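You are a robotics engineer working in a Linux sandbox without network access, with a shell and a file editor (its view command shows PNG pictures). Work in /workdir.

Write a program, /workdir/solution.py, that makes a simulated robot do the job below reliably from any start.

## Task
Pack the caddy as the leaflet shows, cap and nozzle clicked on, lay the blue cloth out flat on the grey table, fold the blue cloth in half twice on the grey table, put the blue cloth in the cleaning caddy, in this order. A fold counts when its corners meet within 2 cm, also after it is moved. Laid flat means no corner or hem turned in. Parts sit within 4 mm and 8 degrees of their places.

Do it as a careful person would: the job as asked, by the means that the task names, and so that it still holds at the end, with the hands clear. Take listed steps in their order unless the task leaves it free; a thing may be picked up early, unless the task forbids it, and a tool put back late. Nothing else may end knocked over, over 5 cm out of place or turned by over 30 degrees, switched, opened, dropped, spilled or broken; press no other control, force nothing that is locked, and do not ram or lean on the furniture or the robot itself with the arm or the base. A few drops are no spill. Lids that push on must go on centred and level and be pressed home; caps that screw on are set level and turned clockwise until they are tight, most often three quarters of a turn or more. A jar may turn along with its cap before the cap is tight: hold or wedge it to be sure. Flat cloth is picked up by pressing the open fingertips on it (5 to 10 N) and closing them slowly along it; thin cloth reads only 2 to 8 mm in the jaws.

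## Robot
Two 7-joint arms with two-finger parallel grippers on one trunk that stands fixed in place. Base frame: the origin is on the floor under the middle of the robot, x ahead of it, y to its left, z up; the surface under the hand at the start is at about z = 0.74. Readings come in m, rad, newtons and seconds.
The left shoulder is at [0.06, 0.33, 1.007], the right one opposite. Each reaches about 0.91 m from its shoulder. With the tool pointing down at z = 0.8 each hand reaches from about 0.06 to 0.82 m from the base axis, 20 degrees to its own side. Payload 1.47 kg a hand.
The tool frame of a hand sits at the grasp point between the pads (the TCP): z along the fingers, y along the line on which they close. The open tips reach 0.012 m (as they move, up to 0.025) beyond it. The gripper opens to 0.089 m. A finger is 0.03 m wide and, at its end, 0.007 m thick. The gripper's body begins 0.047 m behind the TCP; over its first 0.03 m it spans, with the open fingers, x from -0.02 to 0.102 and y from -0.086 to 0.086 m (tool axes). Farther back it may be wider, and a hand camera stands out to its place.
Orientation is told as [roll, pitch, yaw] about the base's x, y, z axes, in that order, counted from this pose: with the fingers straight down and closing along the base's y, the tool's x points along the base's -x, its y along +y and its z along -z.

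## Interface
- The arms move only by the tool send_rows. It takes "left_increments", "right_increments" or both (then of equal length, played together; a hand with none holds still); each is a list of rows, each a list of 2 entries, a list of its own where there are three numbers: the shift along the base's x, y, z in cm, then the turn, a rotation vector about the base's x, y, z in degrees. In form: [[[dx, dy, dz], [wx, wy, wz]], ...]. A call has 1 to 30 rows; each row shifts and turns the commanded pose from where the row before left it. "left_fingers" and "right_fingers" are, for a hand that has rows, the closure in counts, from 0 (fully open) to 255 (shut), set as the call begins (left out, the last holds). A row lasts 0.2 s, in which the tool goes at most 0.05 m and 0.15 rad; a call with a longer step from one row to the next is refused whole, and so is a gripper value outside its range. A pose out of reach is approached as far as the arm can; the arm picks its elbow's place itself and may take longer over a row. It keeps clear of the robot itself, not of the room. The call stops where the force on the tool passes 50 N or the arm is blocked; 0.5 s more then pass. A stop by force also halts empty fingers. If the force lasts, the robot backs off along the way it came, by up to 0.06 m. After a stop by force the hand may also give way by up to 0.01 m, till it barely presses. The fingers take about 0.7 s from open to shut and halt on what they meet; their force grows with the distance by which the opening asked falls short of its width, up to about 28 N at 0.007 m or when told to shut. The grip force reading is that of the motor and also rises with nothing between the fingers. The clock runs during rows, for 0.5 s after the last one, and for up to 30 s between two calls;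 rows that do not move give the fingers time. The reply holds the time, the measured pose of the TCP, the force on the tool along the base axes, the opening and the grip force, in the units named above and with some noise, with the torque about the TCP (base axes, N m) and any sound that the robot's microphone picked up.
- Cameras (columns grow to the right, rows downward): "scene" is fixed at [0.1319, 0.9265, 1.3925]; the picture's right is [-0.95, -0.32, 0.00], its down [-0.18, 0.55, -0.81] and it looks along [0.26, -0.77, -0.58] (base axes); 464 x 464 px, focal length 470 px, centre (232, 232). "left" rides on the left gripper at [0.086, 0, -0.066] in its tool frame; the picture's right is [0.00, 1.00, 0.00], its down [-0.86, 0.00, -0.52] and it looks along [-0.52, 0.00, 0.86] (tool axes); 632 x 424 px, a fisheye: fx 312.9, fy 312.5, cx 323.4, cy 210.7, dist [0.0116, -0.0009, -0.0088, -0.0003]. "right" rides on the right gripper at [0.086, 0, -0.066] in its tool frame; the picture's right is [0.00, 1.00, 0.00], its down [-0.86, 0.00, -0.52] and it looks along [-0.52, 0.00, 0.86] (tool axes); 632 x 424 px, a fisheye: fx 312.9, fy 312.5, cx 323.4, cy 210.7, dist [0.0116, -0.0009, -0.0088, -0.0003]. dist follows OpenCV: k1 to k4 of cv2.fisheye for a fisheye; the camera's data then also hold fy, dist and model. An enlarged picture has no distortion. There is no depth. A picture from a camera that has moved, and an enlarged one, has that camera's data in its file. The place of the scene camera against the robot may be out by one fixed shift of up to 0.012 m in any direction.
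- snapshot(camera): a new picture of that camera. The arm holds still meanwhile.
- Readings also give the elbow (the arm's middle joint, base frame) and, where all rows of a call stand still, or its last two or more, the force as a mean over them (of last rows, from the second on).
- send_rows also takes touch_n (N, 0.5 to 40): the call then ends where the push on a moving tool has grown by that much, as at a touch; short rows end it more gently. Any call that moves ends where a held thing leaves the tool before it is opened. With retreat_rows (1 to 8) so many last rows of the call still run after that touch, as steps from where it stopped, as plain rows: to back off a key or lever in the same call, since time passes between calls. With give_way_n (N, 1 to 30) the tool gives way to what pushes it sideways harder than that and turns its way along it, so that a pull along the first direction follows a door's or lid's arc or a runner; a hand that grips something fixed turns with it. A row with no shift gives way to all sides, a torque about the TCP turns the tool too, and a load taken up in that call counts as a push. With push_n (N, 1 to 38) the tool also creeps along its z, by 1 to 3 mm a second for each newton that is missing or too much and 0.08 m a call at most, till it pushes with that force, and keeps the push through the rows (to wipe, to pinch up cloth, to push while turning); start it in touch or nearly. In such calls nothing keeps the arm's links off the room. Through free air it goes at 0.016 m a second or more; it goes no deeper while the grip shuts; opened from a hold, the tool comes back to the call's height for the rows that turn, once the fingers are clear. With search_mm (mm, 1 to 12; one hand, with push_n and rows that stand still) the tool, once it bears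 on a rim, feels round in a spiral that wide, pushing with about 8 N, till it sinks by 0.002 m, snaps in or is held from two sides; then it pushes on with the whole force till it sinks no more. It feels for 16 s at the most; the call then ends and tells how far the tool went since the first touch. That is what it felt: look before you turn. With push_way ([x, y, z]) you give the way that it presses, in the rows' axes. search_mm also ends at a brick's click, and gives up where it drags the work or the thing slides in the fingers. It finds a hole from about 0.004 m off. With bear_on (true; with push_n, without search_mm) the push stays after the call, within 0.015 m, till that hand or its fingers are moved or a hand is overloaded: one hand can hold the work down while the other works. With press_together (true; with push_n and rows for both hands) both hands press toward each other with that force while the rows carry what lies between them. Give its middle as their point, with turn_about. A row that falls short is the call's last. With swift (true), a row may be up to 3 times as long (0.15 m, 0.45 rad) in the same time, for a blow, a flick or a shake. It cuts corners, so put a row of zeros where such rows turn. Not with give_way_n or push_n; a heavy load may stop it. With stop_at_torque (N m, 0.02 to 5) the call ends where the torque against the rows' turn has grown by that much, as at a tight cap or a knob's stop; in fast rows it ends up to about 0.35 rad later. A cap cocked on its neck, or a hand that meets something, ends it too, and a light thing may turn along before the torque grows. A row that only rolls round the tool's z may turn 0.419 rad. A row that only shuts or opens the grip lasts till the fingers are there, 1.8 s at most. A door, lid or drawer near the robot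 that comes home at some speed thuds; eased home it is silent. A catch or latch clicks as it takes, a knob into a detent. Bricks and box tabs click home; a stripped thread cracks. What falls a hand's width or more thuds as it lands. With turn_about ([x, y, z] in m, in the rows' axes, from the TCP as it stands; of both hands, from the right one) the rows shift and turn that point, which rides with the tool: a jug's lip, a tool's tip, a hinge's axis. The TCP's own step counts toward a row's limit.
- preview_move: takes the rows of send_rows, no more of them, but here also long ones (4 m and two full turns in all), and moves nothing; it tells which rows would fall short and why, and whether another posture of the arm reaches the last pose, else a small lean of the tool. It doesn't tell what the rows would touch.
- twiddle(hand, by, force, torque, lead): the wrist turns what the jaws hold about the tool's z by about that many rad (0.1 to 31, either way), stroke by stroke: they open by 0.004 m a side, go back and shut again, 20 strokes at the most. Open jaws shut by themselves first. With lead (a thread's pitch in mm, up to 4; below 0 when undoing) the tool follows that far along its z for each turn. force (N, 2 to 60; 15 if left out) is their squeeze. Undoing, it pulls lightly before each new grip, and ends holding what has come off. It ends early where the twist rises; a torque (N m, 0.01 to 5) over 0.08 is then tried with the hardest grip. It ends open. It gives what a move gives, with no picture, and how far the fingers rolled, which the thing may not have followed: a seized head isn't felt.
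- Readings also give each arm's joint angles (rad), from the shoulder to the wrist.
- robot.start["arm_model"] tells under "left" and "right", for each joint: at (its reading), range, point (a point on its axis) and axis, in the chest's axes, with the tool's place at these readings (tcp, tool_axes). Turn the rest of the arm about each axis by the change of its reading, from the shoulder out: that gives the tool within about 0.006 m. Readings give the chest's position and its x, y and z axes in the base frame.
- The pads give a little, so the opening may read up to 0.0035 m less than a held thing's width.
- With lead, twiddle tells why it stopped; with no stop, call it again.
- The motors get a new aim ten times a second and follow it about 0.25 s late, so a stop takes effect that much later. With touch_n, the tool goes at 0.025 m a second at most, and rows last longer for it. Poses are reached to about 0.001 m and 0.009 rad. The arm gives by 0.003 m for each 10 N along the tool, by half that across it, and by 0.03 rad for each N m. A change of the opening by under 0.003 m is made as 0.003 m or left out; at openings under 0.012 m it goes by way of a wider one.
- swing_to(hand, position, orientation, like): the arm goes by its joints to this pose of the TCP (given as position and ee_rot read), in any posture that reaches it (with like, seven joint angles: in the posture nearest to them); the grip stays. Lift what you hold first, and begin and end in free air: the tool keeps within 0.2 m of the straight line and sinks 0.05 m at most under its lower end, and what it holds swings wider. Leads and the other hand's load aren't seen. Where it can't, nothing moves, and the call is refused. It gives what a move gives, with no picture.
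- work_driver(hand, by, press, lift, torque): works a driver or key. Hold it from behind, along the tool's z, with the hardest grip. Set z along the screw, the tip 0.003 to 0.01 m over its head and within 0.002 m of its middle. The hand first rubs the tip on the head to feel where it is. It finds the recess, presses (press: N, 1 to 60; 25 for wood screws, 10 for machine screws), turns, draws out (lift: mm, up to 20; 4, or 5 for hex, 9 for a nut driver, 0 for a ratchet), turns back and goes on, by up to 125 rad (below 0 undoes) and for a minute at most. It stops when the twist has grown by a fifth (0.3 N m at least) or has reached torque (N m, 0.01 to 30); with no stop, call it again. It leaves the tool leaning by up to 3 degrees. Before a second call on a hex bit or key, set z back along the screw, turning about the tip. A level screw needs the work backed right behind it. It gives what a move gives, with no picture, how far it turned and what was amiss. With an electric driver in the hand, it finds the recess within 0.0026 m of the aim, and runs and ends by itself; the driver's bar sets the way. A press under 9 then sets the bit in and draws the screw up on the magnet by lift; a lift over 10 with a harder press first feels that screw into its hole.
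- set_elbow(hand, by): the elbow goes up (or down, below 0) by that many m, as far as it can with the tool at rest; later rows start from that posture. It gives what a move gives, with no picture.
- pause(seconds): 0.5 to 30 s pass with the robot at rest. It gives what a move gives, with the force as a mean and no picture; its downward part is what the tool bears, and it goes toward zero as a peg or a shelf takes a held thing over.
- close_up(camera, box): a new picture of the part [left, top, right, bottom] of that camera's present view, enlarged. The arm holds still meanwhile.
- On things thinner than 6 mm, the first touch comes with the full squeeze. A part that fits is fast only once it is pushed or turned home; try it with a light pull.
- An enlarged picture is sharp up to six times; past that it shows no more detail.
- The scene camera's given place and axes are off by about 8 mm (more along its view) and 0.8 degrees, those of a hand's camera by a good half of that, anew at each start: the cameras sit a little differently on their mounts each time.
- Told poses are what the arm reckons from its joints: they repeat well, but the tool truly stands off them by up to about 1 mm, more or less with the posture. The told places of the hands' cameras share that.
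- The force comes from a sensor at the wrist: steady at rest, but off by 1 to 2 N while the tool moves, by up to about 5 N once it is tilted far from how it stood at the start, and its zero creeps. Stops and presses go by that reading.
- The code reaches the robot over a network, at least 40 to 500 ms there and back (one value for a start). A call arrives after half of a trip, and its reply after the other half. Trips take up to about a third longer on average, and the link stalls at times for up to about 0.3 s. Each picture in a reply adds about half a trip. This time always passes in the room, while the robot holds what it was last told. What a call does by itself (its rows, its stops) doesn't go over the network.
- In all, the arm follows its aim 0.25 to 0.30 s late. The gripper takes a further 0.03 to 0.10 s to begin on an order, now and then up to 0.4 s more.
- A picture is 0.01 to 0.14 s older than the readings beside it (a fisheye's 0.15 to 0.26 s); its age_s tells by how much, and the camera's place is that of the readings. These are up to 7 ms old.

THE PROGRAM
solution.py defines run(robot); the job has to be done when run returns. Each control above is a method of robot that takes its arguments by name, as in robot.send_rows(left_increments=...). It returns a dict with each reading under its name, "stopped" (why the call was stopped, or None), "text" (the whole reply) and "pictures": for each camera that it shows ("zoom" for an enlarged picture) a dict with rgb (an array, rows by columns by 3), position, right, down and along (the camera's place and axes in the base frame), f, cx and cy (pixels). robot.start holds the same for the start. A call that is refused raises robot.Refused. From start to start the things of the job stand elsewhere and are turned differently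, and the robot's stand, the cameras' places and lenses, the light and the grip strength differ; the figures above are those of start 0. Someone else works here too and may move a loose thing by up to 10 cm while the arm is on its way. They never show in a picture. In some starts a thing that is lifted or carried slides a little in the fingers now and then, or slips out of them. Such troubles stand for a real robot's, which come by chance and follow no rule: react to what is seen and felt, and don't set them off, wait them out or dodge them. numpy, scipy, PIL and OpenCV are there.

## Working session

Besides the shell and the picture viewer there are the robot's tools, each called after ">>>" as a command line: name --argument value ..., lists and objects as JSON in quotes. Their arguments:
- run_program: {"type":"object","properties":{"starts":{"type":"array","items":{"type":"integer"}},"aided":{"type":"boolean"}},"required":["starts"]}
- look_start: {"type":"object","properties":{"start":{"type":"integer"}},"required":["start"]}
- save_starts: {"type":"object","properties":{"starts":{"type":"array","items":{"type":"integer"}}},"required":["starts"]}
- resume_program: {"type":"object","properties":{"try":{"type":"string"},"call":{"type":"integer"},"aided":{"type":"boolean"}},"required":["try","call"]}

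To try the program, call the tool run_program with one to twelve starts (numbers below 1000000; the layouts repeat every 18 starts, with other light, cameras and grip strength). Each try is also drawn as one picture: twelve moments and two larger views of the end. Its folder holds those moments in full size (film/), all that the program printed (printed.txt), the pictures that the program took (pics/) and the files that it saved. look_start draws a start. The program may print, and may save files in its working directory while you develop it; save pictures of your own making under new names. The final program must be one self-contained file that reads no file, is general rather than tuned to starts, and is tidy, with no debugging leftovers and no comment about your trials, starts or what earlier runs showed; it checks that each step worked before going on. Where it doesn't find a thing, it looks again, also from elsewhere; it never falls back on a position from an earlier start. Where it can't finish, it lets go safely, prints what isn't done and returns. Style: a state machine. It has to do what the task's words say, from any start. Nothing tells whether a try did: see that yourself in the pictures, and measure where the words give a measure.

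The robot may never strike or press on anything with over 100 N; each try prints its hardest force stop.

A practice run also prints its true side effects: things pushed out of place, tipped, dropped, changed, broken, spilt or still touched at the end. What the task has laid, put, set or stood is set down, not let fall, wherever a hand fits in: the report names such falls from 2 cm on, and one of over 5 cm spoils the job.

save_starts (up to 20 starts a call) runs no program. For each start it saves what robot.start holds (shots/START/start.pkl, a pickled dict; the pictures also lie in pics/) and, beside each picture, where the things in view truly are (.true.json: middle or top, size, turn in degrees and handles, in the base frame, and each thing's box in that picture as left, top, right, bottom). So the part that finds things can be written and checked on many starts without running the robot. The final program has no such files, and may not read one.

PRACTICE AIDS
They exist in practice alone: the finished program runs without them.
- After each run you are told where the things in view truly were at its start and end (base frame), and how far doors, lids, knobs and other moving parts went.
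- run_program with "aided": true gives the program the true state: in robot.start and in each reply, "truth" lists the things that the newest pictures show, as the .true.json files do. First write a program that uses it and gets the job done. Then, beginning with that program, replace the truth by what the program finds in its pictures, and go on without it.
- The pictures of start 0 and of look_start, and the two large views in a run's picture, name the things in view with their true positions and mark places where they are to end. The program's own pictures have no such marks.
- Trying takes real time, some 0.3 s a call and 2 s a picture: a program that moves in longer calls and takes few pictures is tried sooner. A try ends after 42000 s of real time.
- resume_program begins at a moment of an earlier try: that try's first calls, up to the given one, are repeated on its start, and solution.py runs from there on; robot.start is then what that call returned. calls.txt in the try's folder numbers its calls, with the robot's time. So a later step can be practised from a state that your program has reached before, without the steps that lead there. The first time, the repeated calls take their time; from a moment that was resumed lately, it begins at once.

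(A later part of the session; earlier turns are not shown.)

```bash
cd /workdir; cat src/f_cloth.py; cat src/e_plan.py
```

```text
# ---------------------------------------------------------------- the cloth

CLOTH_SIDE, CLOTH_LEVEL = 0.35, TABLE + 0.002


@dataclass
class Corner:
    """A corner of the cloth's outline: the two edges that leave it, clockwise and counter-clockwise round the cloth,
    and how much it looks like a corner of the hem that lies flat."""
    point: np.ndarray
    edges: np.ndarray
    score: float = 1.0

    @property
    def outward(self):
        return -unit(self.edges.sum(0))

    def hem(self, direction):
        """Of its two edges the one that runs most nearly that way, and that edge's outward normal."""
        along = self.edges[(self.edges @ direction).argmax()]
        return along, np.cross(along, UP) * np.sign(np.cross(along, UP) @ self.outward)


def fit_line(points):
    """A point on the best line through the points, and its direction from the first to the last."""
    middle = points.mean(0)
    along = np.linalg.svd(points - middle, full_matrices=False)[2][0]
    return middle, along if along @ (points[-1] - points[0]) > 0 else -along


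def meeting_point(first, second):
    (a, along_a), (b, along_b) = first, second
    return a + along_a * np.cross(b - a, along_b)[2] / (np.cross(along_a, along_b)[2] or 1e-9)


class Outline:
    """The cloth's outline in a picture, laid on the table: counter-clockwise, a point to the millimetre."""

    def __init__(self, view, level=CLOTH_LEVEL):
        self.view = view
        blue = cv2.morphologyEx(np.uint8(view.coloured("blue") & ~view.fingers), cv2.MORPH_OPEN, np.ones((3, 3)))
        contours = cv2.findContours(blue, cv2.RETR_EXTERNAL, cv2.CHAIN_APPROX_NONE)[0]
        pixels = max(contours, key=cv2.contourArea, default=np.zeros((1, 1, 2), int))[:, 0]
        unseen = cv2.dilate(np.uint8(np.pad(view.fingers, 1, constant_values=True)), np.ones((9, 9)))[1:-1, 1:-1]
        points = np.c_[view.on_level(gaussian_filter1d(np.float64(pixels), 1.5, axis=0, mode="wrap"), level),
                       unseen[pixels[:, 1], pixels[:, 0]]]
        area = cv2.contourArea(np.float32(points[:, :2]), oriented=True)
        points = np.r_[points, points[:1]][::1 if area > 0 else -1]
        walked = np.r_[0, np.cumsum(np.minimum(np.linalg.norm(np.diff(points[:, :2], axis=0), axis=1), 0.01))]
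        points = np.column_stack([np.interp(np.arange(0, walked[-1] + 1e-9, 0.001), walked, column) for column in points.T])
        self.points, self.seen, self.area = points[:, :3], points[:, 3] < 0.5, abs(area)

    def stretch(self, start, first, last):
        """The points from so many millimetres along the outline to so many, either way."""
        steps = (start + np.arange(first, last, np.sign(last - first))) % len(self.points)
        return self.points[steps][self.seen[steps]]

    def corner_at(self, index, near=4, far=22):
        sides = [self.stretch(index, way * near, way * far) for way in (-1, 1)]
        if min(len(side) for side in sides) < 0.4 * (far - near):
            return None
        lines = [fit_line(side) for side in sides]
        point, edges = meeting_point(*lines), np.array([along for _, along in lines])
        runs = []
        for way, along in zip((-1, 1), edges):
            away = self.stretch(index, way * near, way * 120) - point
            astray = np.abs(np.cross(away, along)[:, 2]) > 0.0012 + 0.08 * (away @ along)
            runs.append(away[np.r_[astray, True].argmax() - 1] @ along * ~astray[0])
        blunt = np.linalg.norm(self.points[index] - point) - 2 * self.view.grain(point)
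        shares = np.array(list(product(np.linspace(0.004, 0.03, 6), repeat=2)))
        shade = self.view.sample(self.view.rgb[..., 2], point + shares[shares.sum(1) < 0.045] @ edges)
        shade = shade[shade > 0]
        uneven = shade.std() / shade.mean() if len(shade) else 1.0
        score = (1 - abs(angle(*edges) - np.pi / 2) / 0.6 - max(blunt, 0) / 0.004 - 4 * uneven
                 - np.clip(1 - np.array(runs) / 0.045, 0, 1).sum())
        return Corner(point, edges, score)

    @cached_property
    def corners(self):
        """The places where the outline turns by about a right angle, the best first."""
        before, after = (unit(way * (np.roll(self.points, -9 * way, 0) - self.points)) for way in (-1, 1))
        turning = np.arctan2(np.cross(before, after)[:, 2], (before * after).sum(1)) * self.seen
        peaks = np.flatnonzero((turning > 0.75) & (turning == maximum_filter1d(turning, 21, mode="wrap")))
        found = [self.corner_at(index) for index in peaks]
        return sorted((corner for corner in found if corner and corner.score > -2), key=lambda corner: -corner.score)

    def index_of(self, point):
        return int(np.linalg.norm(self.points - point, axis=1).argmin())

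    def hollow(self, start, length):
        """How deep the deepest bay is in a stretch of the outline; a free hem has none."""
        points = np.float32(self.points[(start + np.arange(0, length, 5 * np.sign(length))) % len(self.points), :2])
        hull = cv2.convexHull(points)
        return max(cv2.pointPolygonTest(hull, (float(x), float(y)), True) for x, y in points)

    def corner_near(self, point, outward, within):
        """The best corner near that point which faces about that way."""
        near = [corner for corner in self.corners
                if np.linalg.norm((corner.point - point)[:2]) < within and angle(corner.outward, outward) < 0.7]
        return max(near, key=lambda corner: corner.score - 25 * np.linalg.norm((corner.point - point)[:2]), default=None)

    def square_corner(self, expected, within):
        """Where two straight sides would meet near the expected corner, whether or not its tip is curled."""
        near = np.linalg.norm(self.points - expected.point, axis=1) < within + 0.03
        corner = self.corner_at(int(np.where(near, self.points @ expected.outward, -9).argmax()), 20, 60) if near.any() else None
        fits = corner and np.linalg.norm(corner.point - expected.point) < within and abs(corner.edges[0] @ corner.edges[1]) < 0.3
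        return corner if fits else None

    @cached_property
    def quad(self):
        """The outline taken as four straight sides, if it is all in view."""
        if self.area < 0.01 or self.seen.mean() < 0.9:
            return None
        box = cv2.boxPoints(cv2.minAreaRect(np.float32(self.points[:, :2])))
        ends = np.sort([(self.points[:, :2] @ way).argmax() for way in box - box.mean(0)])
        lengths = (np.roll(ends, -1) - ends) % len(self.points)
        sides = [self.stretch(end, 3, max(length - 3, 4)) for end, length in zip(ends, lengths)]
        if min(len(side) for side in sides) < 60:
            return None
        lines = [fit_line(side[len(side) // 8:-len(side) // 8]) for side in sides]
        points = np.array([meeting_point(lines[i - 1], lines[i]) for i in range(4)])
        dents = [np.cross(along, side - middle)[:, 2].max() for side, (middle, along) in zip(sides, lines)]
        return Quad(points, self.points[ends], np.array(dents))


@dataclass
class Quad:
    """Four sides, counter-clockwise: where they meet, the outline's tips there, and how far each is dented."""
    points: np.ndarray
    tips: np.ndarray
    dents: np.ndarray

    @property
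    def centre(self):
        return self.points.mean(0)

    @property
    def lengths(self):
        return np.linalg.norm(np.roll(self.points, -1, 0) - self.points, axis=1)

    def corner(self, direction):
        """The corner that lies most nearly that way from the middle."""
        i = int((unit(self.points - self.centre) @ direction).argmax())
        return Corner(self.points[i], unit(self.points[[i - 1, (i + 1) % 4]] - self.points[i]))

    def normal(self, direction):
        """The outward normal of the side that faces most nearly that way."""
        normals = unit(np.cross(np.roll(self.points, -1, 0) - self.points, UP))
        return normals[(normals @ direction).argmax()]

    def measures(self, long, short, within):
        expected = np.array([long, short] * 2)
        return min(np.abs(self.lengths - sides).max() for sides in (expected, expected[::-1])) < within

    def is_flat(self, within):
        """A hem that is turned in shortens two sides; a corner that is turned in leaves a dent."""
        return self.lengths.min() > CLOTH_SIDE - within and self.lengths.max() < CLOTH_SIDE + 0.02 and self.dents.max() < within


# ---------------------------------------------------------------- how to handle the cloth

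HANG, LOW = 1.12, TABLE + 0.0275
LAYING = [(-0.2335, HANG), (-0.2235, 1.085), (-0.1735, 1.045), (0.0915, 0.82), (0.1315, 0.804)]
HALVING = [(0, HANG + 0.005), (0, HANG - 0.002), (-0.01, 1.085), (-0.06, 1.045), (-0.2, 0.915), (-0.16, 0.885),
           (-0.12, 0.845)]
UNROLLING = [(0.13, 1.05), (0.29, 0.955), (0.3, 0.885)]
TAKE_FROM_SIDE, TAKE_APART, OVERHANG = 0.014, 0.127, 0.019
STOWING = [(-0.141, 1.15), (-0.141, 1.04), (-0.141, 0.99), (-0.111, 0.965), (-0.061, 0.93), (0.064, 0.815), (0.097, 0.792)]


@dataclass
class Hem:
    """A hem stretched between the hands: a point that its middle passes over, the direction to the left hand,
    its outward normal, and half the distance between the hands."""
    middle: np.ndarray
    line: np.ndarray
    out: np.ndarray
    half: float = 0.157

    def routes(self, stations):
        """Both hands' poses, cameras inward, at stations given as (distance outward, height)."""
        def pose(side, along, z):
            p = at_height(self.middle + side * self.half * self.line + along * self.out, z)
            reaching = np.clip(2.5 * (np.hypot(p[0], p[1] - 0.33 * side) - 0.6) + z - HANG, 0, 0.4)
            return p, turn([0, -reaching, 0]) @ tool_axes(azimuth_of(-side * self.line))

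        return {hand: [pose(side, *station) for station in stations] for hand, side in SIDE.items()}

    def border(self, first, last):
        """Points round the ground that the cloth covers between two stations."""
        points = box_points((first, last), (-CLOTH_SIDE / 2, CLOTH_SIDE / 2), (0, 0), 0.02)
        return self.middle + points @ [self.out, self.line, UP]


def pinch_pose(point, along, out, gap=0.04, outside=0.005, camera=1):
    """Fingers astride the hem that leaves a corner that way, the outer one on the table."""
    return at_height(point + 0.018 * along - (gap / 2 - outside) * out, LOW), tool_axes(azimuth_of(camera * along))


def by_tip(tip, R, gap, side):
    """The tool's place when the end of the pad on that side is at the tip."""
    return tip - tip_length(gap) * R[:, 2] - gap / 2 * R[:, 1] * np.sign(R[:, 1] @ side)


def side_by_side(corner, end, open_side):
    """For each hand, its place on the end of a strip and its camera's direction, away from the other hand."""
    first = "left" if open_side[1] > 0 else "right"
    return {first: (corner - TAKE_FROM_SIDE * open_side, open_side),
            other(first): (corner - (TAKE_FROM_SIDE + TAKE_APART) * open_side, -open_side)}


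def under_edge(corner, x, z, gap):
    """The right hand's pose, leaning over the table's edge, with the end of its lower pad at that place by the corner."""
    R = turn([0, -np.radians(38), 0]) @ tool_axes(-np.pi / 2)
    return by_tip(np.array([x, corner[1] + 0.011, z]), R, gap, -heading(0)), R


class ClothPlanner:
    """Chooses where on the table the cloth is handled, and from which side."""

    def __init__(self, body, room):
        self.arms, self.room = body.arms, room
        heights = room.heights(with_cloth=False)
        self.obstacles = Obstacles(heights)
        bare = np.uint8((heights < TABLE + 0.004) & (GRID[..., 0] < FAR_EDGE - 0.05))
        self.free = CELL * (cv2.distanceTransform(bare, cv2.DIST_L2, 5) - cv2.distanceTransform(1 - bare, cv2.DIST_L2, 5))

    def ease(self, options, gap=0.05, apart=0.0):
        """For each option, a route for each hand in it: the joints' slack, less where a hand comes too near something
        or the arms too near each other; below zero it can't be done."""
        fingers, rest = hand_shape(0.0, gap)
        eases, spines = [], []
        for hand in options[0]:
            p, R = (np.array(column) for column in zip(*(pose for option in options for pose in option[hand])))
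            q = self.arms[hand].postures(p, R)
            clear = np.minimum(self.obstacles.clearance(p + 0.004 * UP, R, fingers, 0.0025),
                               self.obstacles.clearance(p, R, rest, 0.008))
            ease = np.where(clear > 0, np.minimum(self.arms[hand].slack(q), 0.3), -0.5).reshape(len(options), -1)
            wraps = (np.abs(np.diff(q[:, 6].reshape(ease.shape), axis=1)) > np.pi).any(1)
            eases.append(np.where(wraps, -0.5, ease.min(1)))
            spines.append(self.arms[hand].spine(q))
        if len(spines) == 2:
            distances = np.linalg.norm(spines[0][:, :, None] - spines[1][:, None], axis=-1)
            eases.append(8 * (distances.reshape(len(options), -1).min(1) - apart))
        return np.min(eases, axis=0)

    def room_for(self, points):
        return float(look_up(self.free, points).min())

    def flat_place(self, way):
        """Where to lay the cloth, away from the robot (1) or towards it (-1), and how much room it has there."""
        hems = [Hem(np.array([x, y, TABLE]), heading(yaw + np.pi / 2), way * heading(yaw)) for x, y, yaw in
                product(np.arange(0.43, 0.545, 0.01), np.arange(-0.13, 0.17, 0.005), np.radians(range(-24, 25, 6)))]
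        rooms = np.array([self.room_for(hem.border(-0.19, 0.18)) for hem in hems])
        merits = np.minimum(rooms, 0.035) - [0.08 * abs(hem.middle[0] - 0.46) + 0.03 * abs(hem.middle[1])
                                             + 0.015 * abs(hem.line[0]) for hem in hems]
        best = np.argsort(-merits)[:60]
        eases = self.ease([hems[i].routes(LAYING[::2] + [(0.185, 0.804)]) for i in best])
        i = best[np.argmax(merits[best] + 0.04 * eases - (eases < 0.03))]
        return hems[i], rooms[i]

    def unrolling(self, hand, end, way):
        """The poses that peel a hem up and draw it straight from its other end, about that way; and their ease."""
        routes = []
        for turned, raised in product(np.radians([0, -10, 10, -20, 20]), (0, 0.03, 0.06)):
            drawn = turn(turned * UP) @ way
            routes.append([(at_height(end + far * drawn, max(z, UNROLLING[-1][1] + raised)), tool_axes(azimuth_of(-drawn)))
                           for far, z in UNROLLING])
        eases = self.ease([{hand: route} for route in routes], 0.04)
        best = int(np.argmax(np.minimum(eases, 0.12) - 0.001 * np.arange(len(routes))))
        return routes[best], eases[best]

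    def sliding(self, hand, corner, along):
        """The first and last pose of a fingertip that slides a corner to where there is room to pinch it, if there is any."""
        p, R = pinch_pose(corner.point, *corner.hem(along))
        start = at_height(corner.point - 0.034 * corner.outward, LOW)
        shifts = [far * turn(turned * UP) @ corner.outward
                  for far, turned in product((0.04, 0.06, 0.08), np.radians([0, -25, 25, -50, 50, -70, 70]))]
        eases = self.ease([{hand: [(start, R), (start + shift, R), (p + 0.7 * shift, R), (p + shift, R)]} for shift in shifts], 0.04)
        return next(([(start, R), (start + shift, R)] for shift, ease in zip(shifts, eases)
                     if ease > 0.02 and (corner.point + shift)[0] > NEAR_EDGE + 0.025), None)

    def strip_place(self, near):
        """Where the open side of the once folded cloth is to lie, so that the hands can then work side by side on it
        and push it to where the right hand can reach under the table's edge."""
        hems = []
        for x, y, turned in product(np.arange(0.41, 0.48, 0.015), near[1] + np.arange(-0.12, 0.121, 0.015),
                                    np.radians(range(66, 85, 3))):
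            out = -heading(turned)
            hems.append(Hem(np.array([x, y, TABLE]) + CLOTH_SIDE / 4 * out, heading(turned + np.pi / 2), out))
        exits = np.array([hem.middle + (NEAR_EDGE - hem.middle[0]) / hem.line[0] * hem.line for hem in hems])
        rooms = np.array([self.room_for(np.r_[hem.border(-0.2, 0.02), np.linspace(point, point - 0.19 * hem.out, 10)])
                          for hem, point in zip(hems, exits)])
        merits = 8 * np.minimum(rooms, 0.03) - 5 * np.maximum(-0.04 - exits[:, 1], 0)
        best = np.argsort(-merits, kind="stable")[:max((merits > 0.16).sum(), 30)]
        hems = [hems[i] for i in best]
        halving = self.ease([hem.routes(HALVING[::2] + [(0.01, 0.81)]) for hem in hems], apart=0.15)
        quartering = self.ease([{hand: [(at_height(place + along * hem.line, z), tool_axes(azimuth_of(camera)))
                                        for along, z in ((-0.18, LOW), (0, 0.89), (0.19, LOW + 0.01))]
                                 for hand, (place, camera) in side_by_side(hem.middle, hem.line, hem.out).items()}
                                for hem in hems])
        return hems[np.argmax(np.minimum(halving, quartering) + merits[best])]

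    def stowing(self):
        """The right hand's poses that draw the cloth, hanging by its open corner, along a diagonal of the caddy's tray;
        and the way that it goes."""
        caddy, options = self.room.slabs[CADDY], []
        tray = caddy.place([0, -0.045, 0])
        for tilt, across, camera in product(np.radians([40, 28]), (1, -1), (1, -1)):
            way = unit(caddy.place([across, -1, 0]) - caddy.centre)
            R = tool_axes(azimuth_of(way) + camera * np.pi / 2, tilt)
            aside, trailing = 0.02 * unit(tray - caddy.centre), turn(np.radians(20) * np.cross(UP, way)) @ R
            route = [(at_height(tray + along * way + aside * (along < 0), z), R if along < 0 else trailing) for along, z in STOWING]
            options.append((route, way))
        eases = self.ease([{"right": route} for route, _ in options], 0.03)
        return options[int(np.argmax(eases + 0.1 * (eases > 0.1) * (np.arange(len(options)) < 4)))]


# ---------------------------------------------------------------- how to carry a part

STAND_OFF = 0.065
ENTRY = {SPRAY: 0.024, BRUSH: 0.024, BLOWER: 0.024, CAP: 0.024, NOZZLE: 0.01}
BASES = {CAP: (SPRAY, 0.083), NOZZLE: (BLOWER, 0.085)}


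class Grip:
    """A way to hold a part: the angle of its top from the back of the hand towards the camera (degrees), the height
    on the part that lies between the pads, how far behind the tips and towards the camera that is (mm), and a cost."""

    def __init__(self, slant, height, depth, shift=0.0, cost=0.0):
        self.slant, self.cost = np.radians(slant), cost
        self.height, self.depth, self.shift = height / 1000, depth / 1000, shift / 1000

    def width(self, part):
        """The part's greatest width between the pads."""
        beyond = np.linspace(0, part.length, 50) - self.height
        behind = self.depth + beyond * np.cos(self.slant)
        between = (np.abs(self.shift + beyond * np.sin(self.slant)) < 0.015) & (behind > 0) & (behind < 0.038)
        return 2 * max(part.radius_at(self.height + by) for by in beyond[between])

    def poses(self, placed):
        """Tool poses all round the part that hold it so, with the jaws closing nearly level."""
        axis = placed.axis
        first = unit(np.cross(axis, UP if abs(axis[2]) < 0.95 else heading(0)))
        turns = np.arange(24)[:, None] * np.pi / 12
        y = np.cos(turns) * first + np.sin(turns) * np.cross(axis, first)
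        x = np.sin(self.slant) * axis + np.cos(self.slant) * np.cross(axis, y)
        R = np.dstack([x, y, np.cross(x, y)])
        R = R[(np.abs(y[:, 2]) < 0.3) & (R[:, 2, 2] < 0.2) & (x[:, 2] > -0.8)]
        return placed.at(self.height) - R @ [self.shift, 0, tip_length(self.width(placed.part)) - self.depth], R


GRIPS = {
    SPRAY: [Grip(0, 66, 11), Grip(40, 60, 15), Grip(70, 52, 11), Grip(90, 50, 15), Grip(-90, 50, 15)],
    BLOWER: [Grip(0, 50, 12), Grip(40, 50, 15), Grip(65, 50, 16), Grip(82.6, 50, 18), Grip(-82.6, 50, 18)],
    BRUSH: [Grip(38, 54, 12), Grip(50, 58, 14), Grip(65, 58, 14), Grip(72, 60, 4.5, cost=0.5), Grip(88, 60, 8.5),
            Grip(-88, 60, 8.5)],
    CAP: [Grip(0, 19, 11), Grip(35, 20, 7, cost=0.2), Grip(75, 19, 8.5), Grip(90, 17, 12), Grip(-90, 15, 12),
          Grip(160, 12, 9, -5), Grip(-110, 14, 7, -3), Grip(180, 13, 13), Grip(90, 28, 12, cost=0.4),
          Grip(90, 2, 12, cost=0.4), Grip(-90, 28, 12, cost=0.4), Grip(-90, 2, 12, cost=0.4)],
    NOZZLE: [Grip(-45, 13, 4.6, -10.4), Grip(100, 12, 6.5), Grip(-100, 12, 6.5), Grip(0, 12, 8),
             Grip(100, 0, 8.5, cost=0.3), Grip(-100, 0, 8.5, cost=0.3), Grip(-60, 11, 5.9, -11.6, 0.2),
             Grip(100, 32, 3.2, cost=0.6), Grip(-100, 32, 3.2, cost=0.6)]}


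@dataclass
class Hold:
    """A hand at a part: its pose, its joints, how wide it can open there, and what speaks against it."""
    p: np.ndarray
    R: np.ndarray
    q: np.ndarray
    opening: float
    cost: float


@dataclass
class Transfer:
    """One trip of a part: to its seat, or to a free spot where the other hand or another grip takes over."""
    hand: str
    grip: Grip
    pick: Hold
    place: Hold
    target: Placed
    final: bool
    cost: float


def seat_of(part, room):
    """Where the part belongs."""
    if part in BASES:
        base, height = room.parts[BASES[part][0]], BASES[part][1]
        return Placed(part, base.at(height + part.length / 2), base.axis)
    hole = room.slabs[CADDY].place([*HOLES[part][:2], 0])
    return Placed(part, at_height(hole, HOLE_FLOOR + part.length / 2), UP)


def stand_off(p, R, rise=0.0):
    return p - STAND_OFF * R[..., 2] + rise * UP


class Planner:
    """Finds the cheapest chain of one or two trips that brings a part to its seat."""

    def __init__(self, body, room, part, failed=()):
        self.body, self.part, self.failed = body, part, failed
        self.heights = room.heights((part,), max(0.74, room.parts[part].centre[0] + 0.07))
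        self.obstacles = Obstacles(self.heights)
        self.at_seat = Obstacles(room.heights(but=(part, BASES[part][0]))) if part in BASES else self.obstacles
        self.seat = seat_of(part, room)
        self.seats = {(hand, grip): self.holds(hand, grip, [self.seat], self.at_seat, ENTRY[part])[0]
                      for hand, grip in product(HANDS, GRIPS[part])}

    def holds(self, hand, grip, places, obstacles, rise=0.0):
        """For each place of the part, the ways in which that hand can hold it there."""
        poses = [grip.poses(placed) for placed in places]
        owner = np.repeat(np.arange(len(places)), [len(p) for p, _ in poses])
        p, R = (np.concatenate(column) for column in zip(*poses))
        arm, width, found = self.body.arms[hand], grip.width(self.part), [[] for _ in places]
        (fingers, rest), (wide, wide_rest) = (hand_shape(width, width + extra) for extra in (0.009, 0.02))
        wrists, opposite = p - 0.25 * R[..., 2], self.body.arms[other(hand)].shoulder
        keep = ((np.linalg.norm(wrists - arm.shoulder, axis=1) < 0.73) & (np.hypot(*(wrists - opposite).T[:2]) > 0.25)
                & ((wrists[:, 0] > 0.17) | (np.abs(wrists[:, 1]) > 0.5)))
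        p, R, owner = p[keep], R[keep], owner[keep]
        short = np.maximum(-obstacles.clearance(p, R, fingers, 0.0025), 0) / np.maximum(-R[:, 2, 2], 0.01)
        p = p - (short + 0.001 * (short > 0))[:, None] * R[..., 2]
        keep = (short < 0.55 * grip.depth - 0.001) & (obstacles.clearance(p, R, rest, 0.008) > 0.004)
        p, R, owner, short = p[keep], R[keep], owner[keep], short[keep]
        q, back = arm.postures(p, R), stand_off(p, R, rise)
        slack = np.minimum(arm.slack(q), arm.slack(arm.postures(back, R)))
        height = np.minimum(obstacles.arm_clearance(arm, q), obstacles.clearance(p, R, wide_rest, 0.02) + 0.01)
        roomy = (obstacles.clearance(p, R, wide, 0.008) > -0.0005) & (obstacles.clearance(p, R, wide_rest, 0.008) > 0)
        cost = (3 * np.clip(0.3 - slack, 0, 1) + 15 * np.clip(0.04 - height, 0, 0.04) + 0.5 * ~roomy
                + 0.2 * np.arccos(np.clip(-R[:, 2, 2], -1, 1)) + 1.5 * np.abs(R[:, 2, 1])
                + 2.5 * np.clip(0.45 - q[:, 5], 0, 0.4) + 2 * short / grip.depth)
        for other_hand, place, turned in self.failed:
            alike = (np.linalg.norm(p - place, axis=1) < 0.03) & ((R * turned).sum((1, 2)) > 2.8)
            cost += 2.5 * alike * (other_hand == hand)
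        for i in np.flatnonzero((slack > 0.03) & (obstacles.arm_clearance(arm, q) > 0)):
            found[owner[i]].append(Hold(p[i], R[i], q[i], width + (0.02 if roomy[i] else 0.009), cost[i]))
        return found

    def trip(self, hand, grip, picks, places, target, extra=0.0):
        now = self.body.joints(hand)
        trips = [Transfer(hand, grip, pick, place, target, target is self.seat, extra + grip.cost + pick.cost
                          + place.cost + 0.04 * (np.abs(pick.q - now).sum() + np.abs(pick.q - place.q).sum()))
                 for pick, place in product(picks, places)]
        return min(trips, key=lambda trip: trip.cost, default=None)

    def free_spots(self):
        """A few well spread places on the bare table between the arms, with a cost for being hemmed in."""
        x, y = GRID[..., 0], GRID[..., 1]
        room = CELL * cv2.distanceTransform(np.uint8((self.heights < TABLE + 0.002) & (x > NEAR_EDGE)), cv2.DIST_L2, 5)
        merit = np.minimum(room, 0.1) - 0.15 * np.abs(y) - 0.2 * np.clip(x - 0.5, 0, 1)
        merit[(room < self.part.length / 2 + 0.015) | (x < NEAR_EDGE + 0.065) | (np.abs(y) > 0.3)] = -1
        spots = []
        while merit.max() > -1 and len(spots) < 10:
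            cell = np.unravel_index(merit.argmax(), merit.shape)
            spots.append((GRID[cell], 6 * max(0.0, 0.09 - room[cell])))
            merit[np.linalg.norm(GRID - GRID[cell], axis=-1) < 0.06] = -1
        return spots

    def stopovers(self):
        """Ways to leave the part on the table, each with the cost of getting it from there to its seat."""
        tilts = [tilt for tilt in self.part.tilts if tilt < 3 and (tilt > 0 or self.part.radius > 0.013)]
        axes = [np.cos(tilt) * UP + np.sin(tilt) * heading(azimuth)
                for tilt in tilts for azimuth in (np.arange(12) * np.pi / 6 if tilt else (0.0,))]
        pairs = list(product(self.free_spots(), axes))
        places = [Placed(self.part, spot + self.part.rise(axis) * UP, axis) for (spot, _), axis in pairs]
        costs = np.full(len(places), np.inf)
        for (hand, grip), seats in self.seats.items():
            for i, picks in enumerate(self.holds(hand, grip, places, self.obstacles) if seats and places else ()):
                best = [min(holds, key=lambda hold: hold.cost) for holds in (picks, seats) if holds]
                if picks:
                    onward = grip.cost + best[0].cost + best[1].cost + 0.04 * np.abs(best[0].q - best[1].q).sum()
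                    costs[i] = min(costs[i], 0.6 + onward + pairs[i][0][1])
        return [(placed, cost) for placed, cost in zip(places, costs) if cost < np.inf]

    def plan(self, placed, patience):
        """The next trip for the part; the less patience is left, the more a stopover counts against it."""
        picks = {key: self.holds(*key, [placed], self.obstacles)[0] for key in self.seats}
        trips = [self.trip(*key, picks[key], self.seats[key], self.seat) for key in self.seats]
        if min((trip.cost for trip in trips if trip), default=np.inf) > 1.0:
            stopovers = self.stopovers()
            for key in (key for key in self.seats if picks[key] and stopovers):
                holds = self.holds(*key, [target for target, _ in stopovers], self.obstacles)
                trips += [self.trip(*key, picks[key], places, target, cost + 2.0 * (1 - patience))
                          for places, (target, cost) in zip(holds, stopovers)]
        return min((trip for trip in trips if trip), key=lambda trip: trip.cost, default=None)

    def onward(self, trip, to_seat):
        """A new end for a trip whose part is in the hand already."""
        ends = [(self.seat, 0.0 if to_seat else 9.0, self.seats[trip.hand, trip.grip])]
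        stopovers = self.stopovers()
        if stopovers:
            holds = self.holds(trip.hand, trip.grip, [target for target, _ in stopovers], self.obstacles)
            ends += [(*stopover, places) for stopover, places in zip(stopovers, holds)]
        here = replace(trip.pick, q=self.body.joints(trip.hand))
        trips = [self.trip(trip.hand, trip.grip, [here], places, target, cost) for target, cost, places in ends]
        return min((trip for trip in trips if trip), key=lambda trip: trip.cost, default=None)
```

```bash
cd /workdir; cat src/g_pack.py
```

```text
# ---------------------------------------------------------------- moving about

class GiveUp(Exception):
    """The job can't be finished; the message says why."""


def overhead(x, y, z=1.16, lean=31):
    """The pose that has the hand's camera over that point; at the usual lean it looks straight down."""
    R = tool_axes(0.0, np.radians(lean))
    return np.array([x, y, z]) - R @ [0.086, 0, -0.066], R


def is_low(R):
    """Whether a hand turned like that sees what is before it at a grazing angle."""
    return R[2, 2] > -0.62 or R[2, 0] < -0.3


PARKED = {hand: (np.array([0.25, 0.64 * side, 1.02]), tool_axes(0.6 * side)) for hand, side in SIDE.items()}
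LOOKOUTS = [(0.42, 0.33), (0.58, 0.2), (0.34, 0.0), (0.42, -0.4), (0.58, -0.15), (0.34, 0.47), (0.52, 0.5), (0.5, -0.58)]


class Worker:
    """What every stage of the job needs: safe travel, looking round, and a count of attempts."""

    def __init__(self, robot):
        self.body = Body(robot)
        self.cameras = Cameras(self.body)
        self.room = Room([arm.shoulder for arm in self.body.arms.values()])
        self.attempts = Counter()

    def attempt(self, what, limit):
        self.attempts[what] += 1
        if self.attempts[what] > limit:
            raise GiveUp(f"could not {what}")
        return self.attempts[what]

    def route(self, hand, p, R, obstacles, load=None, headroom=0.02):
        """Poses from here to there, raised wherever the hand or its load would pass too close over something."""
        way = [self.body.pose(hand)] + self.body.way_round(hand, p, R, 12)
        places, turns = (np.array(column) for column in zip(*way))
        points = np.concatenate(hand_shape(0.03, max(self.body.gap(hand), 0.03) if load is not None else FULL_GAP))
        points = points if load is None else np.r_[points, load]
        lifts = np.maximum(headroom - obstacles.clearance(places, turns, points, 0.02), 0)
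        lifts = np.max([np.roll(np.pad(lifts, 1), by) for by in (-1, 0, 1)], axis=0)[1:-1]
        return list(zip(places + lifts[:, None] * UP, turns)) + [(p, R)]

    def change_posture(self, hand, p, R):
        """Lifts the hand well clear and swings the arm into its usual posture on the way to a pose."""
        def aloft(p, R):
            places = np.linspace(at_height(p, 1.02), [0.42, 0.25 * SIDE[hand], 1.02], 6)
            arm = self.body.arms[hand]
            return places[np.minimum(arm.slack(arm.postures(places, np.array([R] * 6))), 0.25).argmax()], R

        here, turned = self.body.pose(hand)
        if here[2] < 1.0:
            self.body.follow(self.body.through({hand: [(at_height(here, max(here[2], 0.93)), None), aloft(here, turned)]}))
        self.body.swing(hand, *aloft(p, R))

    def path_to(self, hand, p, R, obstacles, load):
        path = self.body.rows_along(hand, self.route(hand, p, R, obstacles, load)) + [(p, R)] * 2
        if self.body.keeps_posture(hand, path):
            return path
        self.change_posture(hand, p, R)
        return self.body.rows_along(hand, self.route(hand, p, R, obstacles, load)) + [(p, R)] * 2

    def travel(self, goals, load=None, but=(), gaps=None):
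        """Takes hands to poses clear of everything known, and tells whether they got there."""
        goals = {hand: goal for hand, goal in goals.items() if not self.body.is_at(hand, *goal)}
        if goals:
            obstacles = Obstacles(self.room.heights(but))
            paths = {hand: self.path_to(hand, *goal, obstacles, load) for hand, goal in goals.items()}
            if self.body.follow(paths, gaps)["stopped"]:
                return False
        for hand, goal in goals.items():
            if not self.body.is_at(hand, *goal, 0.005) and self.body.is_at(hand, *goal, 0.03):
                self.body.move(hand, *goal)
        return all(self.body.is_at(hand, *goal, 0.005) for hand, goal in goals.items())

    def park(self, hand):
        if not self.body.is_at(hand, *PARKED[hand], 0.03):
            self.travel({hand: PARKED[hand]}, gaps={hand: FULL_GAP})

    def look_down_on(self, x, y):
        hand = "left" if y >= 0 else "right"
        if SIDE[hand] * self.body.at(other(hand))[1] > -0.3 or abs(y) < 0.1:
            self.park(other(hand))
        self.travel({hand: overhead(x, y)}, gaps={hand: FULL_GAP})
        return self.cameras.look(hand)

    def see_slab(self, slab, view):
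        """Finds the caddy or the board anew in a wide view; what is packed in the caddy moves with it."""
        rough = spot_slab(slab, view, self.room)
        laid = fit_slab(rough, view, self.room.hides(view))
        if rough.score > 0.45 and laid.score > 0.55:
            self.room.lay(laid)
        return rough.score > 0.45 and laid.score > 0.55

    def see_parts(self, view):
        """Notes where the loose parts are, and gives all their sightings."""
        found = [matches[0] for matches in sightings(set(PARTS) - self.room.packed, view, self.room)]
        for placed in sorted(found, key=lambda placed: merit(placed) - self.room.doubt(placed)):
            if merit(placed) - self.room.doubt(placed) > 0.3:
                self.room.parts[placed.part] = placed
        return found


# ---------------------------------------------------------------- packing the caddy

class Packer(Worker):
    """The states that take the five parts to their places, in the leaflet's order."""

    def __init__(self, robot):
        super().__init__(robot)
        self.part = self.trip = self.held = None
        self.failed, self.false_leads, self.clicked = [], [], False

    def look_round(self):
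        """Learns how the cameras sit and finds the caddy, the board, the parts and the cloth."""
        self.travel({hand: overhead(0.57, 0.22 * side) for hand, side in SIDE.items()}, gaps=dict.fromkeys(HANDS, FULL_GAP))
        far = {hand: self.cameras.calibrate(hand)[0] for hand in HANDS}
        self.travel({"left": overhead(*LOOKOUTS[0]), "right": overhead(*LOOKOUTS[3])})
        near = {hand: self.cameras.look(hand) for hand in HANDS}
        for slab, hand in ((CADDY, "right"), (BOARD, "left")):
            any(self.see_slab(slab, view) for view in (near[hand], far[hand], far[other(hand)]))
        for view in (*near.values(), *far.values()):
            self.room.see_cloth(view)
        self.see_parts(far["left"])
        self.see_parts(near["left"])
        return self.next_part if CADDY in self.room.slabs else self.find_caddy

    def find_caddy(self):
        x, y = LOOKOUTS[(2 + self.attempt("find the caddy", 6)) % len(LOOKOUTS)]
        return self.next_part if self.see_slab(CADDY, self.look_down_on(x, y)) else self.find_caddy

    def next_part(self):
        part = next((part for part in PARTS if part not in self.room.packed), None)
        if part is not self.part:
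            self.part, self.failed, self.false_leads = part, [], []
        if part is None:
            return self.after_packing
        return self.reach_for_part if part is SPRAY and part in self.room.parts else self.find_part

    def find_part(self):
        """Looks from above, first near where the part was last seen and then from elsewhere."""
        last = self.room.parts.get(self.part)
        near = np.array(LOOKOUTS[0]) if last is None else last.centre[:2]
        self.attempt(f"find the {self.part.name}", 8)

        def promise(placed):
            return merit(placed) - 0.2 * sum(np.linalg.norm((placed.centre - lead)[:2]) < 0.02 for lead in self.false_leads)

        for x, y in sorted(LOOKOUTS, key=lambda lookout: np.linalg.norm(lookout - near)):
            view = self.look_down_on(x, y)
            self.see_slab(BOARD if y > 0 else CADDY, view)
            self.room.see_cloth(view)
            leads = [placed for placed in self.see_parts(view) if placed.part is self.part and promise(placed) > 0.33]
            if leads:
                self.room.parts[self.part] = max(
                    leads, key=lambda placed: promise(placed) - min(np.linalg.norm(placed.centre[:2] - near), 0.3))
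                return self.reach_for_part
        self.false_leads = []
        return self.find_part

    def see_seated(self, view):
        """The part at its place in the caddy, if that is what the picture shows."""
        seat = seat_of(self.part, self.room)
        laid = fit_slab(self.room.slabs[CADDY], view, self.room.hides(view) | seat.cover(view))
        if laid.score > 0.55:
            self.room.lay(laid)
        seen = fit_outline(seat_of(self.part, self.room), view, np.eye(3) / 0.003, np.eye(3)[:2] / 0.02,
                           floor=CADDY_TOP + 0.003)
        return seen if seen.score > 0.4 and self.is_seated(seen) else None

    def see_part(self, hand, expected):
        """The exact place of the part, looked for where it should be and then in the whole view."""
        for points in (expected.rings(), None):
            view = self.cameras.look(hand, points, 0.025)
            if np.linalg.norm(expected.centre - seat_of(self.part, self.room).centre) < 0.045:
                seen = self.see_seated(view)
                if seen is not None:
                    return seen
            rivals = {self.part, CAP} if self.part is SPRAY else {self.part}
            leads = [m for m in sightings(rivals, view, self.room, expected.centre) if m[0].part is self.part]
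            leads = leads[:3] + [by_edges(expected, view)] * (points is not None)
            places = [(pin_down(matches, view, self.room), matches[0].score) for matches in leads if matches]
            best, _ = max(places, key=lambda pair: pair[0].score + 1.5 * pair[1], default=(None, 0))
            if best is not None and best.score > self.part.fair_fit:
                self.see_surroundings(view, best)
                return best if points is not None else replace(best, score=0.0)
        return None

    def see_surroundings(self, view, seen):
        """Sets right what a close view of a part shows of the board and of the other loose parts."""
        if BOARD in self.room.slabs:
            laid = fit_slab(self.room.slabs[BOARD], view, seen.cover(view))
            if laid.score > 0.5:
                self.room.lay(laid)
        for part in set(self.room.parts) - self.room.packed - {seen.part}:
            if ruled_out(self.room.parts[part], view, seen):
                del self.room.parts[part]

    def plan(self):
        patience = 1 - min(self.attempts[f"move the {self.part.name} on"], 3) / 3
        return Planner(self.body, self.room, self.part, self.failed).plan(self.room.parts[self.part], patience)

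    def reach_for_part(self):
        """Brings a hand before the part and has a close look; goes on when the plan still holds after it."""
        self.attempt(f"reach the {self.part.name}", 16)
        expected, trip = self.room.parts[self.part], self.plan()
        if trip is None:
            hand = "left" if expected.centre[1] > 0 else "right"
            goal = self.viewpoint(hand, expected.centre)
        else:
            hand, goal = trip.hand, (stand_off(trip.pick.p, trip.pick.R), trip.pick.R)
        self.park(other(hand))
        if not self.travel({hand: goal}, gaps={hand: FULL_GAP}) and trip is not None:
            self.failed.append((hand, trip.pick.p, trip.pick.R))
            return self.reach_for_part
        seen = self.see_part(hand, expected)
        if seen is None:
            self.false_leads.append(expected.centre)
            self.failed += [(hand, trip.pick.p, trip.pick.R)] if trip else []
            return self.find_part
        self.room.parts[self.part] = seen
        if self.is_seated(seen):
            return self.note_packed
        self.trip = self.plan()
        if self.trip is None:
            return self.make_room if seen.score else self.reach_for_part
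        pick = self.trip.pick
        ready = seen.score and self.trip.hand == hand and self.body.is_at(hand, stand_off(pick.p, pick.R), pick.R, 0.035)
        return self.grasp_part if ready else self.reach_for_part

    def viewpoint(self, hand, point):
        """An easy pose from which the hand's camera has that point near the middle of its picture."""
        arm = self.body.arms[hand]
        R = np.array([tool_axes(azimuth, lean) for azimuth in np.arange(12) * np.pi / 6 for lean in (0.15, 0.5)])
        p = at_height(point, max(point[2], TABLE + 0.03)) - 0.12 * R[..., 2]
        q = arm.postures(p, R)
        effort = np.nan_to_num(np.abs(q - self.body.joints(hand)).sum(1))
        best = np.argmax(np.minimum(arm.slack(q), 0.4) - 0.02 * effort)
        return p[best], R[best]

    def make_room(self):
        """Pushes the board a little away from a part that lies too close to it for a finger."""
        placed, board = self.room.parts[self.part], self.room.slabs.get(BOARD)
        self.attempt(f"get at the {self.part.name}", 3)
        beside = board is not None and (np.abs(board.own(placed.centre)[:2]) < BOARD.outline[2, :2] + 0.05).all()
        if not beside or placed.centre[2] - placed.part.rise(placed.axis) > TABLE + 0.006:
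            return self.find_part
        x, y, _ = board.own(placed.centre)
        obstacles, arm = Obstacles(self.room.heights()), self.body.arms["left"]
        ways = list(product((-1, 1), (0.025, 0.05), (0, np.pi)))
        along = np.array([y + way * (placed.part.length / 2 + apart) for way, apart, _ in ways])
        p = np.array([at_height(board.place([np.sign(x) * 0.056, own, 0]), TABLE + 0.032) for own in along])
        R = np.array([tool_axes(board.yaw + np.pi / 2 + flip) for _, _, flip in ways])
        clear = obstacles.clearance(p, R, np.concatenate(hand_shape(0, 0)), 0.0025) > 0
        merit = np.minimum(arm.slack(arm.postures(p, R)), 0.3) - np.abs(along - y) + clear - 5 * np.abs(along) ** 2
        p, R, push = p[merit.argmax()], R[merit.argmax()], -np.sign(x) * heading(board.yaw)
        self.park("right")
        self.travel({"left": (p + 0.035 * UP, R)}, gaps={"left": 0})
        if not self.body.move("left", p, R, step=0.005, touch_n=4)["stopped"]:
            self.body.move("left", p + 0.026 * push, R, step=0.005, touch_n=15)
        self.body.follow(self.body.through({"left": [(p, R), (p + 0.06 * UP, R)]}))
        return self.find_part

    def is_seated(self, placed):
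        seat = seat_of(placed.part, self.room)
        return np.linalg.norm(placed.centre - seat.centre) < 0.005 and angle(placed.axis, seat.axis) < 0.12

    def holds_part(self):
        width = self.trip.grip.width(self.part)
        return 0.7 * width < self.body.gap(self.trip.hand) < width + 0.003

    def grasp_part(self):
        hand, pick, placed = self.trip.hand, self.trip.pick, self.room.parts[self.part]
        self.attempt(f"pick up the {self.part.name}", 9)
        before = pick.p - 0.03 * pick.R[:, 2]
        self.body.follow(self.body.through({hand: [(stand_off(pick.p, pick.R), pick.R), (before, None)]}, 0.015),
                         {hand: pick.opening})
        self.body.move(hand, pick.p, pick.R, step=0.005, touch_n=4)
        if self.body.is_at(hand, pick.p, pick.R, 0.0025):
            self.body.still([hand], 1, {hand: 0})
            if self.holds_part():
                p, R = self.body.pose(hand)
                self.held = Placed(self.part, (placed.centre - p) @ R * [1, 0, 1], unit(placed.axis @ R * [1, 0, 1]))
                return self.carry_part
        self.failed.append((hand, pick.p, pick.R))
        self.let_go(hand, pick.opening)
        return self.reach_for_part

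    def let_go(self, hand, opening):
        p, R = self.body.pose(hand)
        self.body.still([hand], 1, {hand: opening})
        self.body.follow(self.body.through({hand: [(p - 0.03 * R[:, 2], R), (stand_off(p, R, 0.01), R)]}, 0.015))

    def in_hand(self):
        p, R = self.body.pose(self.trip.hand)
        return Placed(self.part, p + R @ self.held.centre, R @ self.held.axis)

    def pose_for(self, target, R):
        """The tool pose, turned as little as may be from R, that has the held part at the target."""
        axis = R @ self.held.axis
        R = turn(unit(np.cross(axis, target.axis)) * angle(axis, target.axis)) @ R
        return target.centre - R @ self.held.centre, R

    def carry_to(self, p, R):
        return self.travel({self.trip.hand: (p, R)}, self.held.rings(8).reshape(-1, 3), but=(self.part,))

    def carry_part(self):
        """Takes the part before its seat or over its stopover; a low hand first has a look at the seat from above."""
        trip, hand = self.trip, self.trip.hand
        self.attempt(f"carry the {self.part.name}", 14)
        if trip.final and is_low(trip.place.R):
            R = tool_axes(azimuth_of(np.cross(UP, trip.place.R[:, 1])), 0.35)
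            mouth = trip.target.at(ENTRY[self.part])
            arrived = self.carry_to(mouth - R @ [0.05, 0, 0.12], R)
            if arrived and self.holds_part() and not self.see_seat(self.cameras.look(hand, mouth, 0.075)):
                return self.find_seat
        target = seat_of(self.part, self.room) if trip.final else trip.target
        p, R = self.pose_for(target, trip.place.R)
        goal = stand_off(p, R, ENTRY[self.part] + 0.02) if trip.final else p + 0.03 * UP
        arrived = self.holds_part() and self.carry_to(goal, R)
        if not self.holds_part():
            return self.part_dropped
        if not arrived:
            self.failed.append((hand, trip.place.p, trip.place.R))
            return self.replan_carry
        return self.aim_part if trip.final else self.set_part_down

    def replan_carry(self):
        """Finds another end for the trip; a part that won't go in is put down, to be taken afresh."""
        to_seat = self.attempts[f"seat the {self.part.name}"] % 3 != 2 and self.base_is_packed()
        trip = Planner(self.body, self.room, self.part, self.failed).onward(self.trip, to_seat)
        if trip is None:
            raise GiveUp(f"found nowhere to put the {self.part.name}")
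        self.trip = trip
        return self.carry_part

    def base_is_packed(self):
        return self.part not in BASES or BASES[self.part][0] in self.room.packed

    def part_dropped(self):
        self.room.parts[self.part] = Placed(self.part, at_height(self.in_hand().centre, TABLE + self.part.radius), heading(0))
        self.false_leads, self.held = [], None
        return self.find_part

    def feel_down(self, hand, p, R):
        """Lowers the hand towards a pose till it meets something, and tells how far above the pose that was."""
        self.body.move(hand, p - 0.002 * UP, R, step=0.003, touch_n=3)
        return self.body.at(hand)[2] - p[2]

    def press(self, hand, force, rows, **options):
        """Bears down with that force, and notes the click of a part that goes home."""
        reply = self.body.still([hand], rows, push_n=force, push_way=[0, 0, -1], **options)
        self.clicked |= any(sound in reply["text"] for sound in ("snap", "click"))

    def set_part_down(self):
        hand, target = self.trip.hand, self.trip.target
        self.attempts[f"move the {self.part.name} on"] += 1
        p, R = self.pose_for(target, self.trip.place.R)
        self.body.move(hand, p + 0.012 * UP, R, step=0.01)
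        if self.feel_down(hand, p, R) < -0.0015:
            self.press(hand, 2, 2)
        self.release()
        return self.reach_for_part if self.base_is_packed() else self.next_part

    def release(self):
        self.room.parts[self.part], self.held = self.in_hand(), None
        self.let_go(self.trip.hand, self.trip.place.opening)

    def see_held(self, view):
        """Finds how the part sits in the fingers by now: it can only have slid and turned along the pads."""
        (p, R), expected = view.tool, self.in_hand()
        turns = np.array([R[:, 1] / 0.002, np.cross(expected.axis, R[:, 1]) / 0.015])
        seen = fit_outline(expected, view, R.T / [[0.0015], [0.0002], [0.0015]], turns)
        if seen.score > 0.45:
            self.held = Placed(self.part, (seen.centre - p) @ R, seen.axis @ R)
        return seen

    def see_seat(self, view):
        """Finds the caddy, or the bottle that takes the part, where it was expected."""
        hidden = self.room.hides(view) | self.in_hand().cover(view)
        laid = fit_slab(self.room.slabs[CADDY], view, hidden)
        if laid.score > 0.55:
            self.room.lay(laid)
        if self.part not in BASES:
            return laid.score > 0.55
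        base = fit_outline(self.room.parts[BASES[self.part][0]], view, UP[None] / 0.0005, np.eye(3)[:2] / 0.01,
                           floor=CADDY_TOP + 0.003, hidden=self.in_hand().cover(view))
        if base.score > 0.5:
            self.room.parts[base.part] = base
        return base.score > 0.5 or laid.score > 0.55 and shows_shoulder(base, view)

    def aim_part(self):
        """Looks at the part in the hand and at its seat, which may have been moved meanwhile."""
        hand, seat = self.trip.hand, seat_of(self.part, self.room)
        view = self.cameras.look(hand, np.concatenate([seat.rings(), self.in_hand().rings()]), 0.035)
        self.see_held(view)
        return self.seat_part if is_low(view.tool[1]) or self.see_seat(view) else self.find_seat

    def find_seat(self):
        """Looks for the caddy from high up; a bottle that has left it is no longer counted as packed."""
        hand = self.trip.hand
        self.attempt(f"see where the {self.part.name} goes", 6)
        self.carry_to(*overhead(*self.room.slabs[CADDY].centre[:2], 1.2))
        view = self.cameras.look(hand)
        if self.see_slab(CADDY, view) and self.part in BASES and not shows_shoulder(self.room.parts[BASES[self.part][0]], view):
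            self.room.packed.discard(BASES[self.part][0])
        return self.replan_carry if self.holds_part() else self.part_dropped

    def seat_part(self):
        """Feels the part into its place, searching round where it lands on the rim, and presses a push fit home."""
        hand, seat, entry = self.trip.hand, seat_of(self.part, self.room), ENTRY[self.part]
        tries, pushed_on = self.attempt(f"seat the {self.part.name}", 7), self.part in BASES
        p, R = self.pose_for(seat, self.trip.place.R)
        above = p + (entry + 0.004) * UP
        self.body.follow(self.body.through({hand: [(above + 0.008 * UP, R), (above, None), (above, None)]}, 0.02))
        if not self.holds_part():
            return self.part_dropped

        def on_rim():
            return not self.clicked and self.body.at(hand)[2] - p[2] > 0.7 * entry

        self.clicked = False
        met = self.feel_down(hand, p, R) > -0.0012 or not pushed_on
        if met and self.part is NOZZLE:
            self.push_home(hand)
        if met and on_rim():
            self.press(hand, 36 if pushed_on else 8, 3, search_mm=5)
        if met and pushed_on:
            self.push_home(hand)
        elif met and self.body.at(hand)[2] - p[2] > 0.0015:
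            self.press(hand, 5, 2)
        if not met or on_rim():
            self.body.move(hand, above + 0.015 * UP, R, step=0.01)
            self.failed += [(hand, self.trip.place.p, self.trip.place.R)] * (tries > 1)
            return self.find_seat
        self.release()
        return self.check_seat

    def push_home(self, hand):
        """Pushes hard unless the part has clicked already, and takes the load off again."""
        if not self.clicked:
            self.press(hand, 37, 6)
        if self.body.force(hand)[2] > 5:
            self.press(hand, 2, 2)

    def check_seat(self):
        hand, seat = self.trip.hand, seat_of(self.part, self.room)
        self.body.still([hand], 1, {hand: FULL_GAP})
        seen = self.see_seated(self.cameras.look(hand, seat.rings(), 0.04))
        if seen is None:
            return self.reach_for_part
        self.room.parts[self.part] = seen
        return self.note_packed

    def note_packed(self):
        if self.part in BASES and not self.clicked:
            return self.press_home
        self.room.packed.add(self.part)
        self.clicked = False
        return self.next_part

    def press_home(self):
        """Presses on the top of a part that hasn't clicked yet with one of the shut fingers."""
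        hand, placed, arm = "right", self.room.parts[self.part], self.body.arms["right"]
        self.attempt(f"click the {self.part.name} on", 3)
        R = np.array([tool_axes(azimuth) for azimuth in np.arange(12) * np.pi / 6])
        p = placed.at(self.part.length) + tip_length(0) * UP + 0.0035 * R[..., 1] * (self.part is NOZZLE)
        q = arm.postures(p, R)
        best = np.argmax(np.minimum(arm.slack(q), 0.4) - 0.03 * np.nan_to_num(np.abs(q - self.body.joints(hand)).sum(1)))
        p, R = p[best], R[best]
        self.park("left")
        self.body.move(hand, self.body.at(hand) + 0.02 * UP)
        if self.travel({hand: (p + 0.03 * UP, R)}, gaps={hand: 0}):
            self.body.move(hand, p + 0.008 * UP, R, step=0.01)
            if self.feel_down(hand, p - 0.003 * UP, R) > 0:
                self.press(hand, 38, 5)
                self.clicked = True
        self.body.move(hand, p + 0.04 * UP, R, step=0.02)
        self.trip = replace(self.trip, hand=hand)
        return self.check_seat
```

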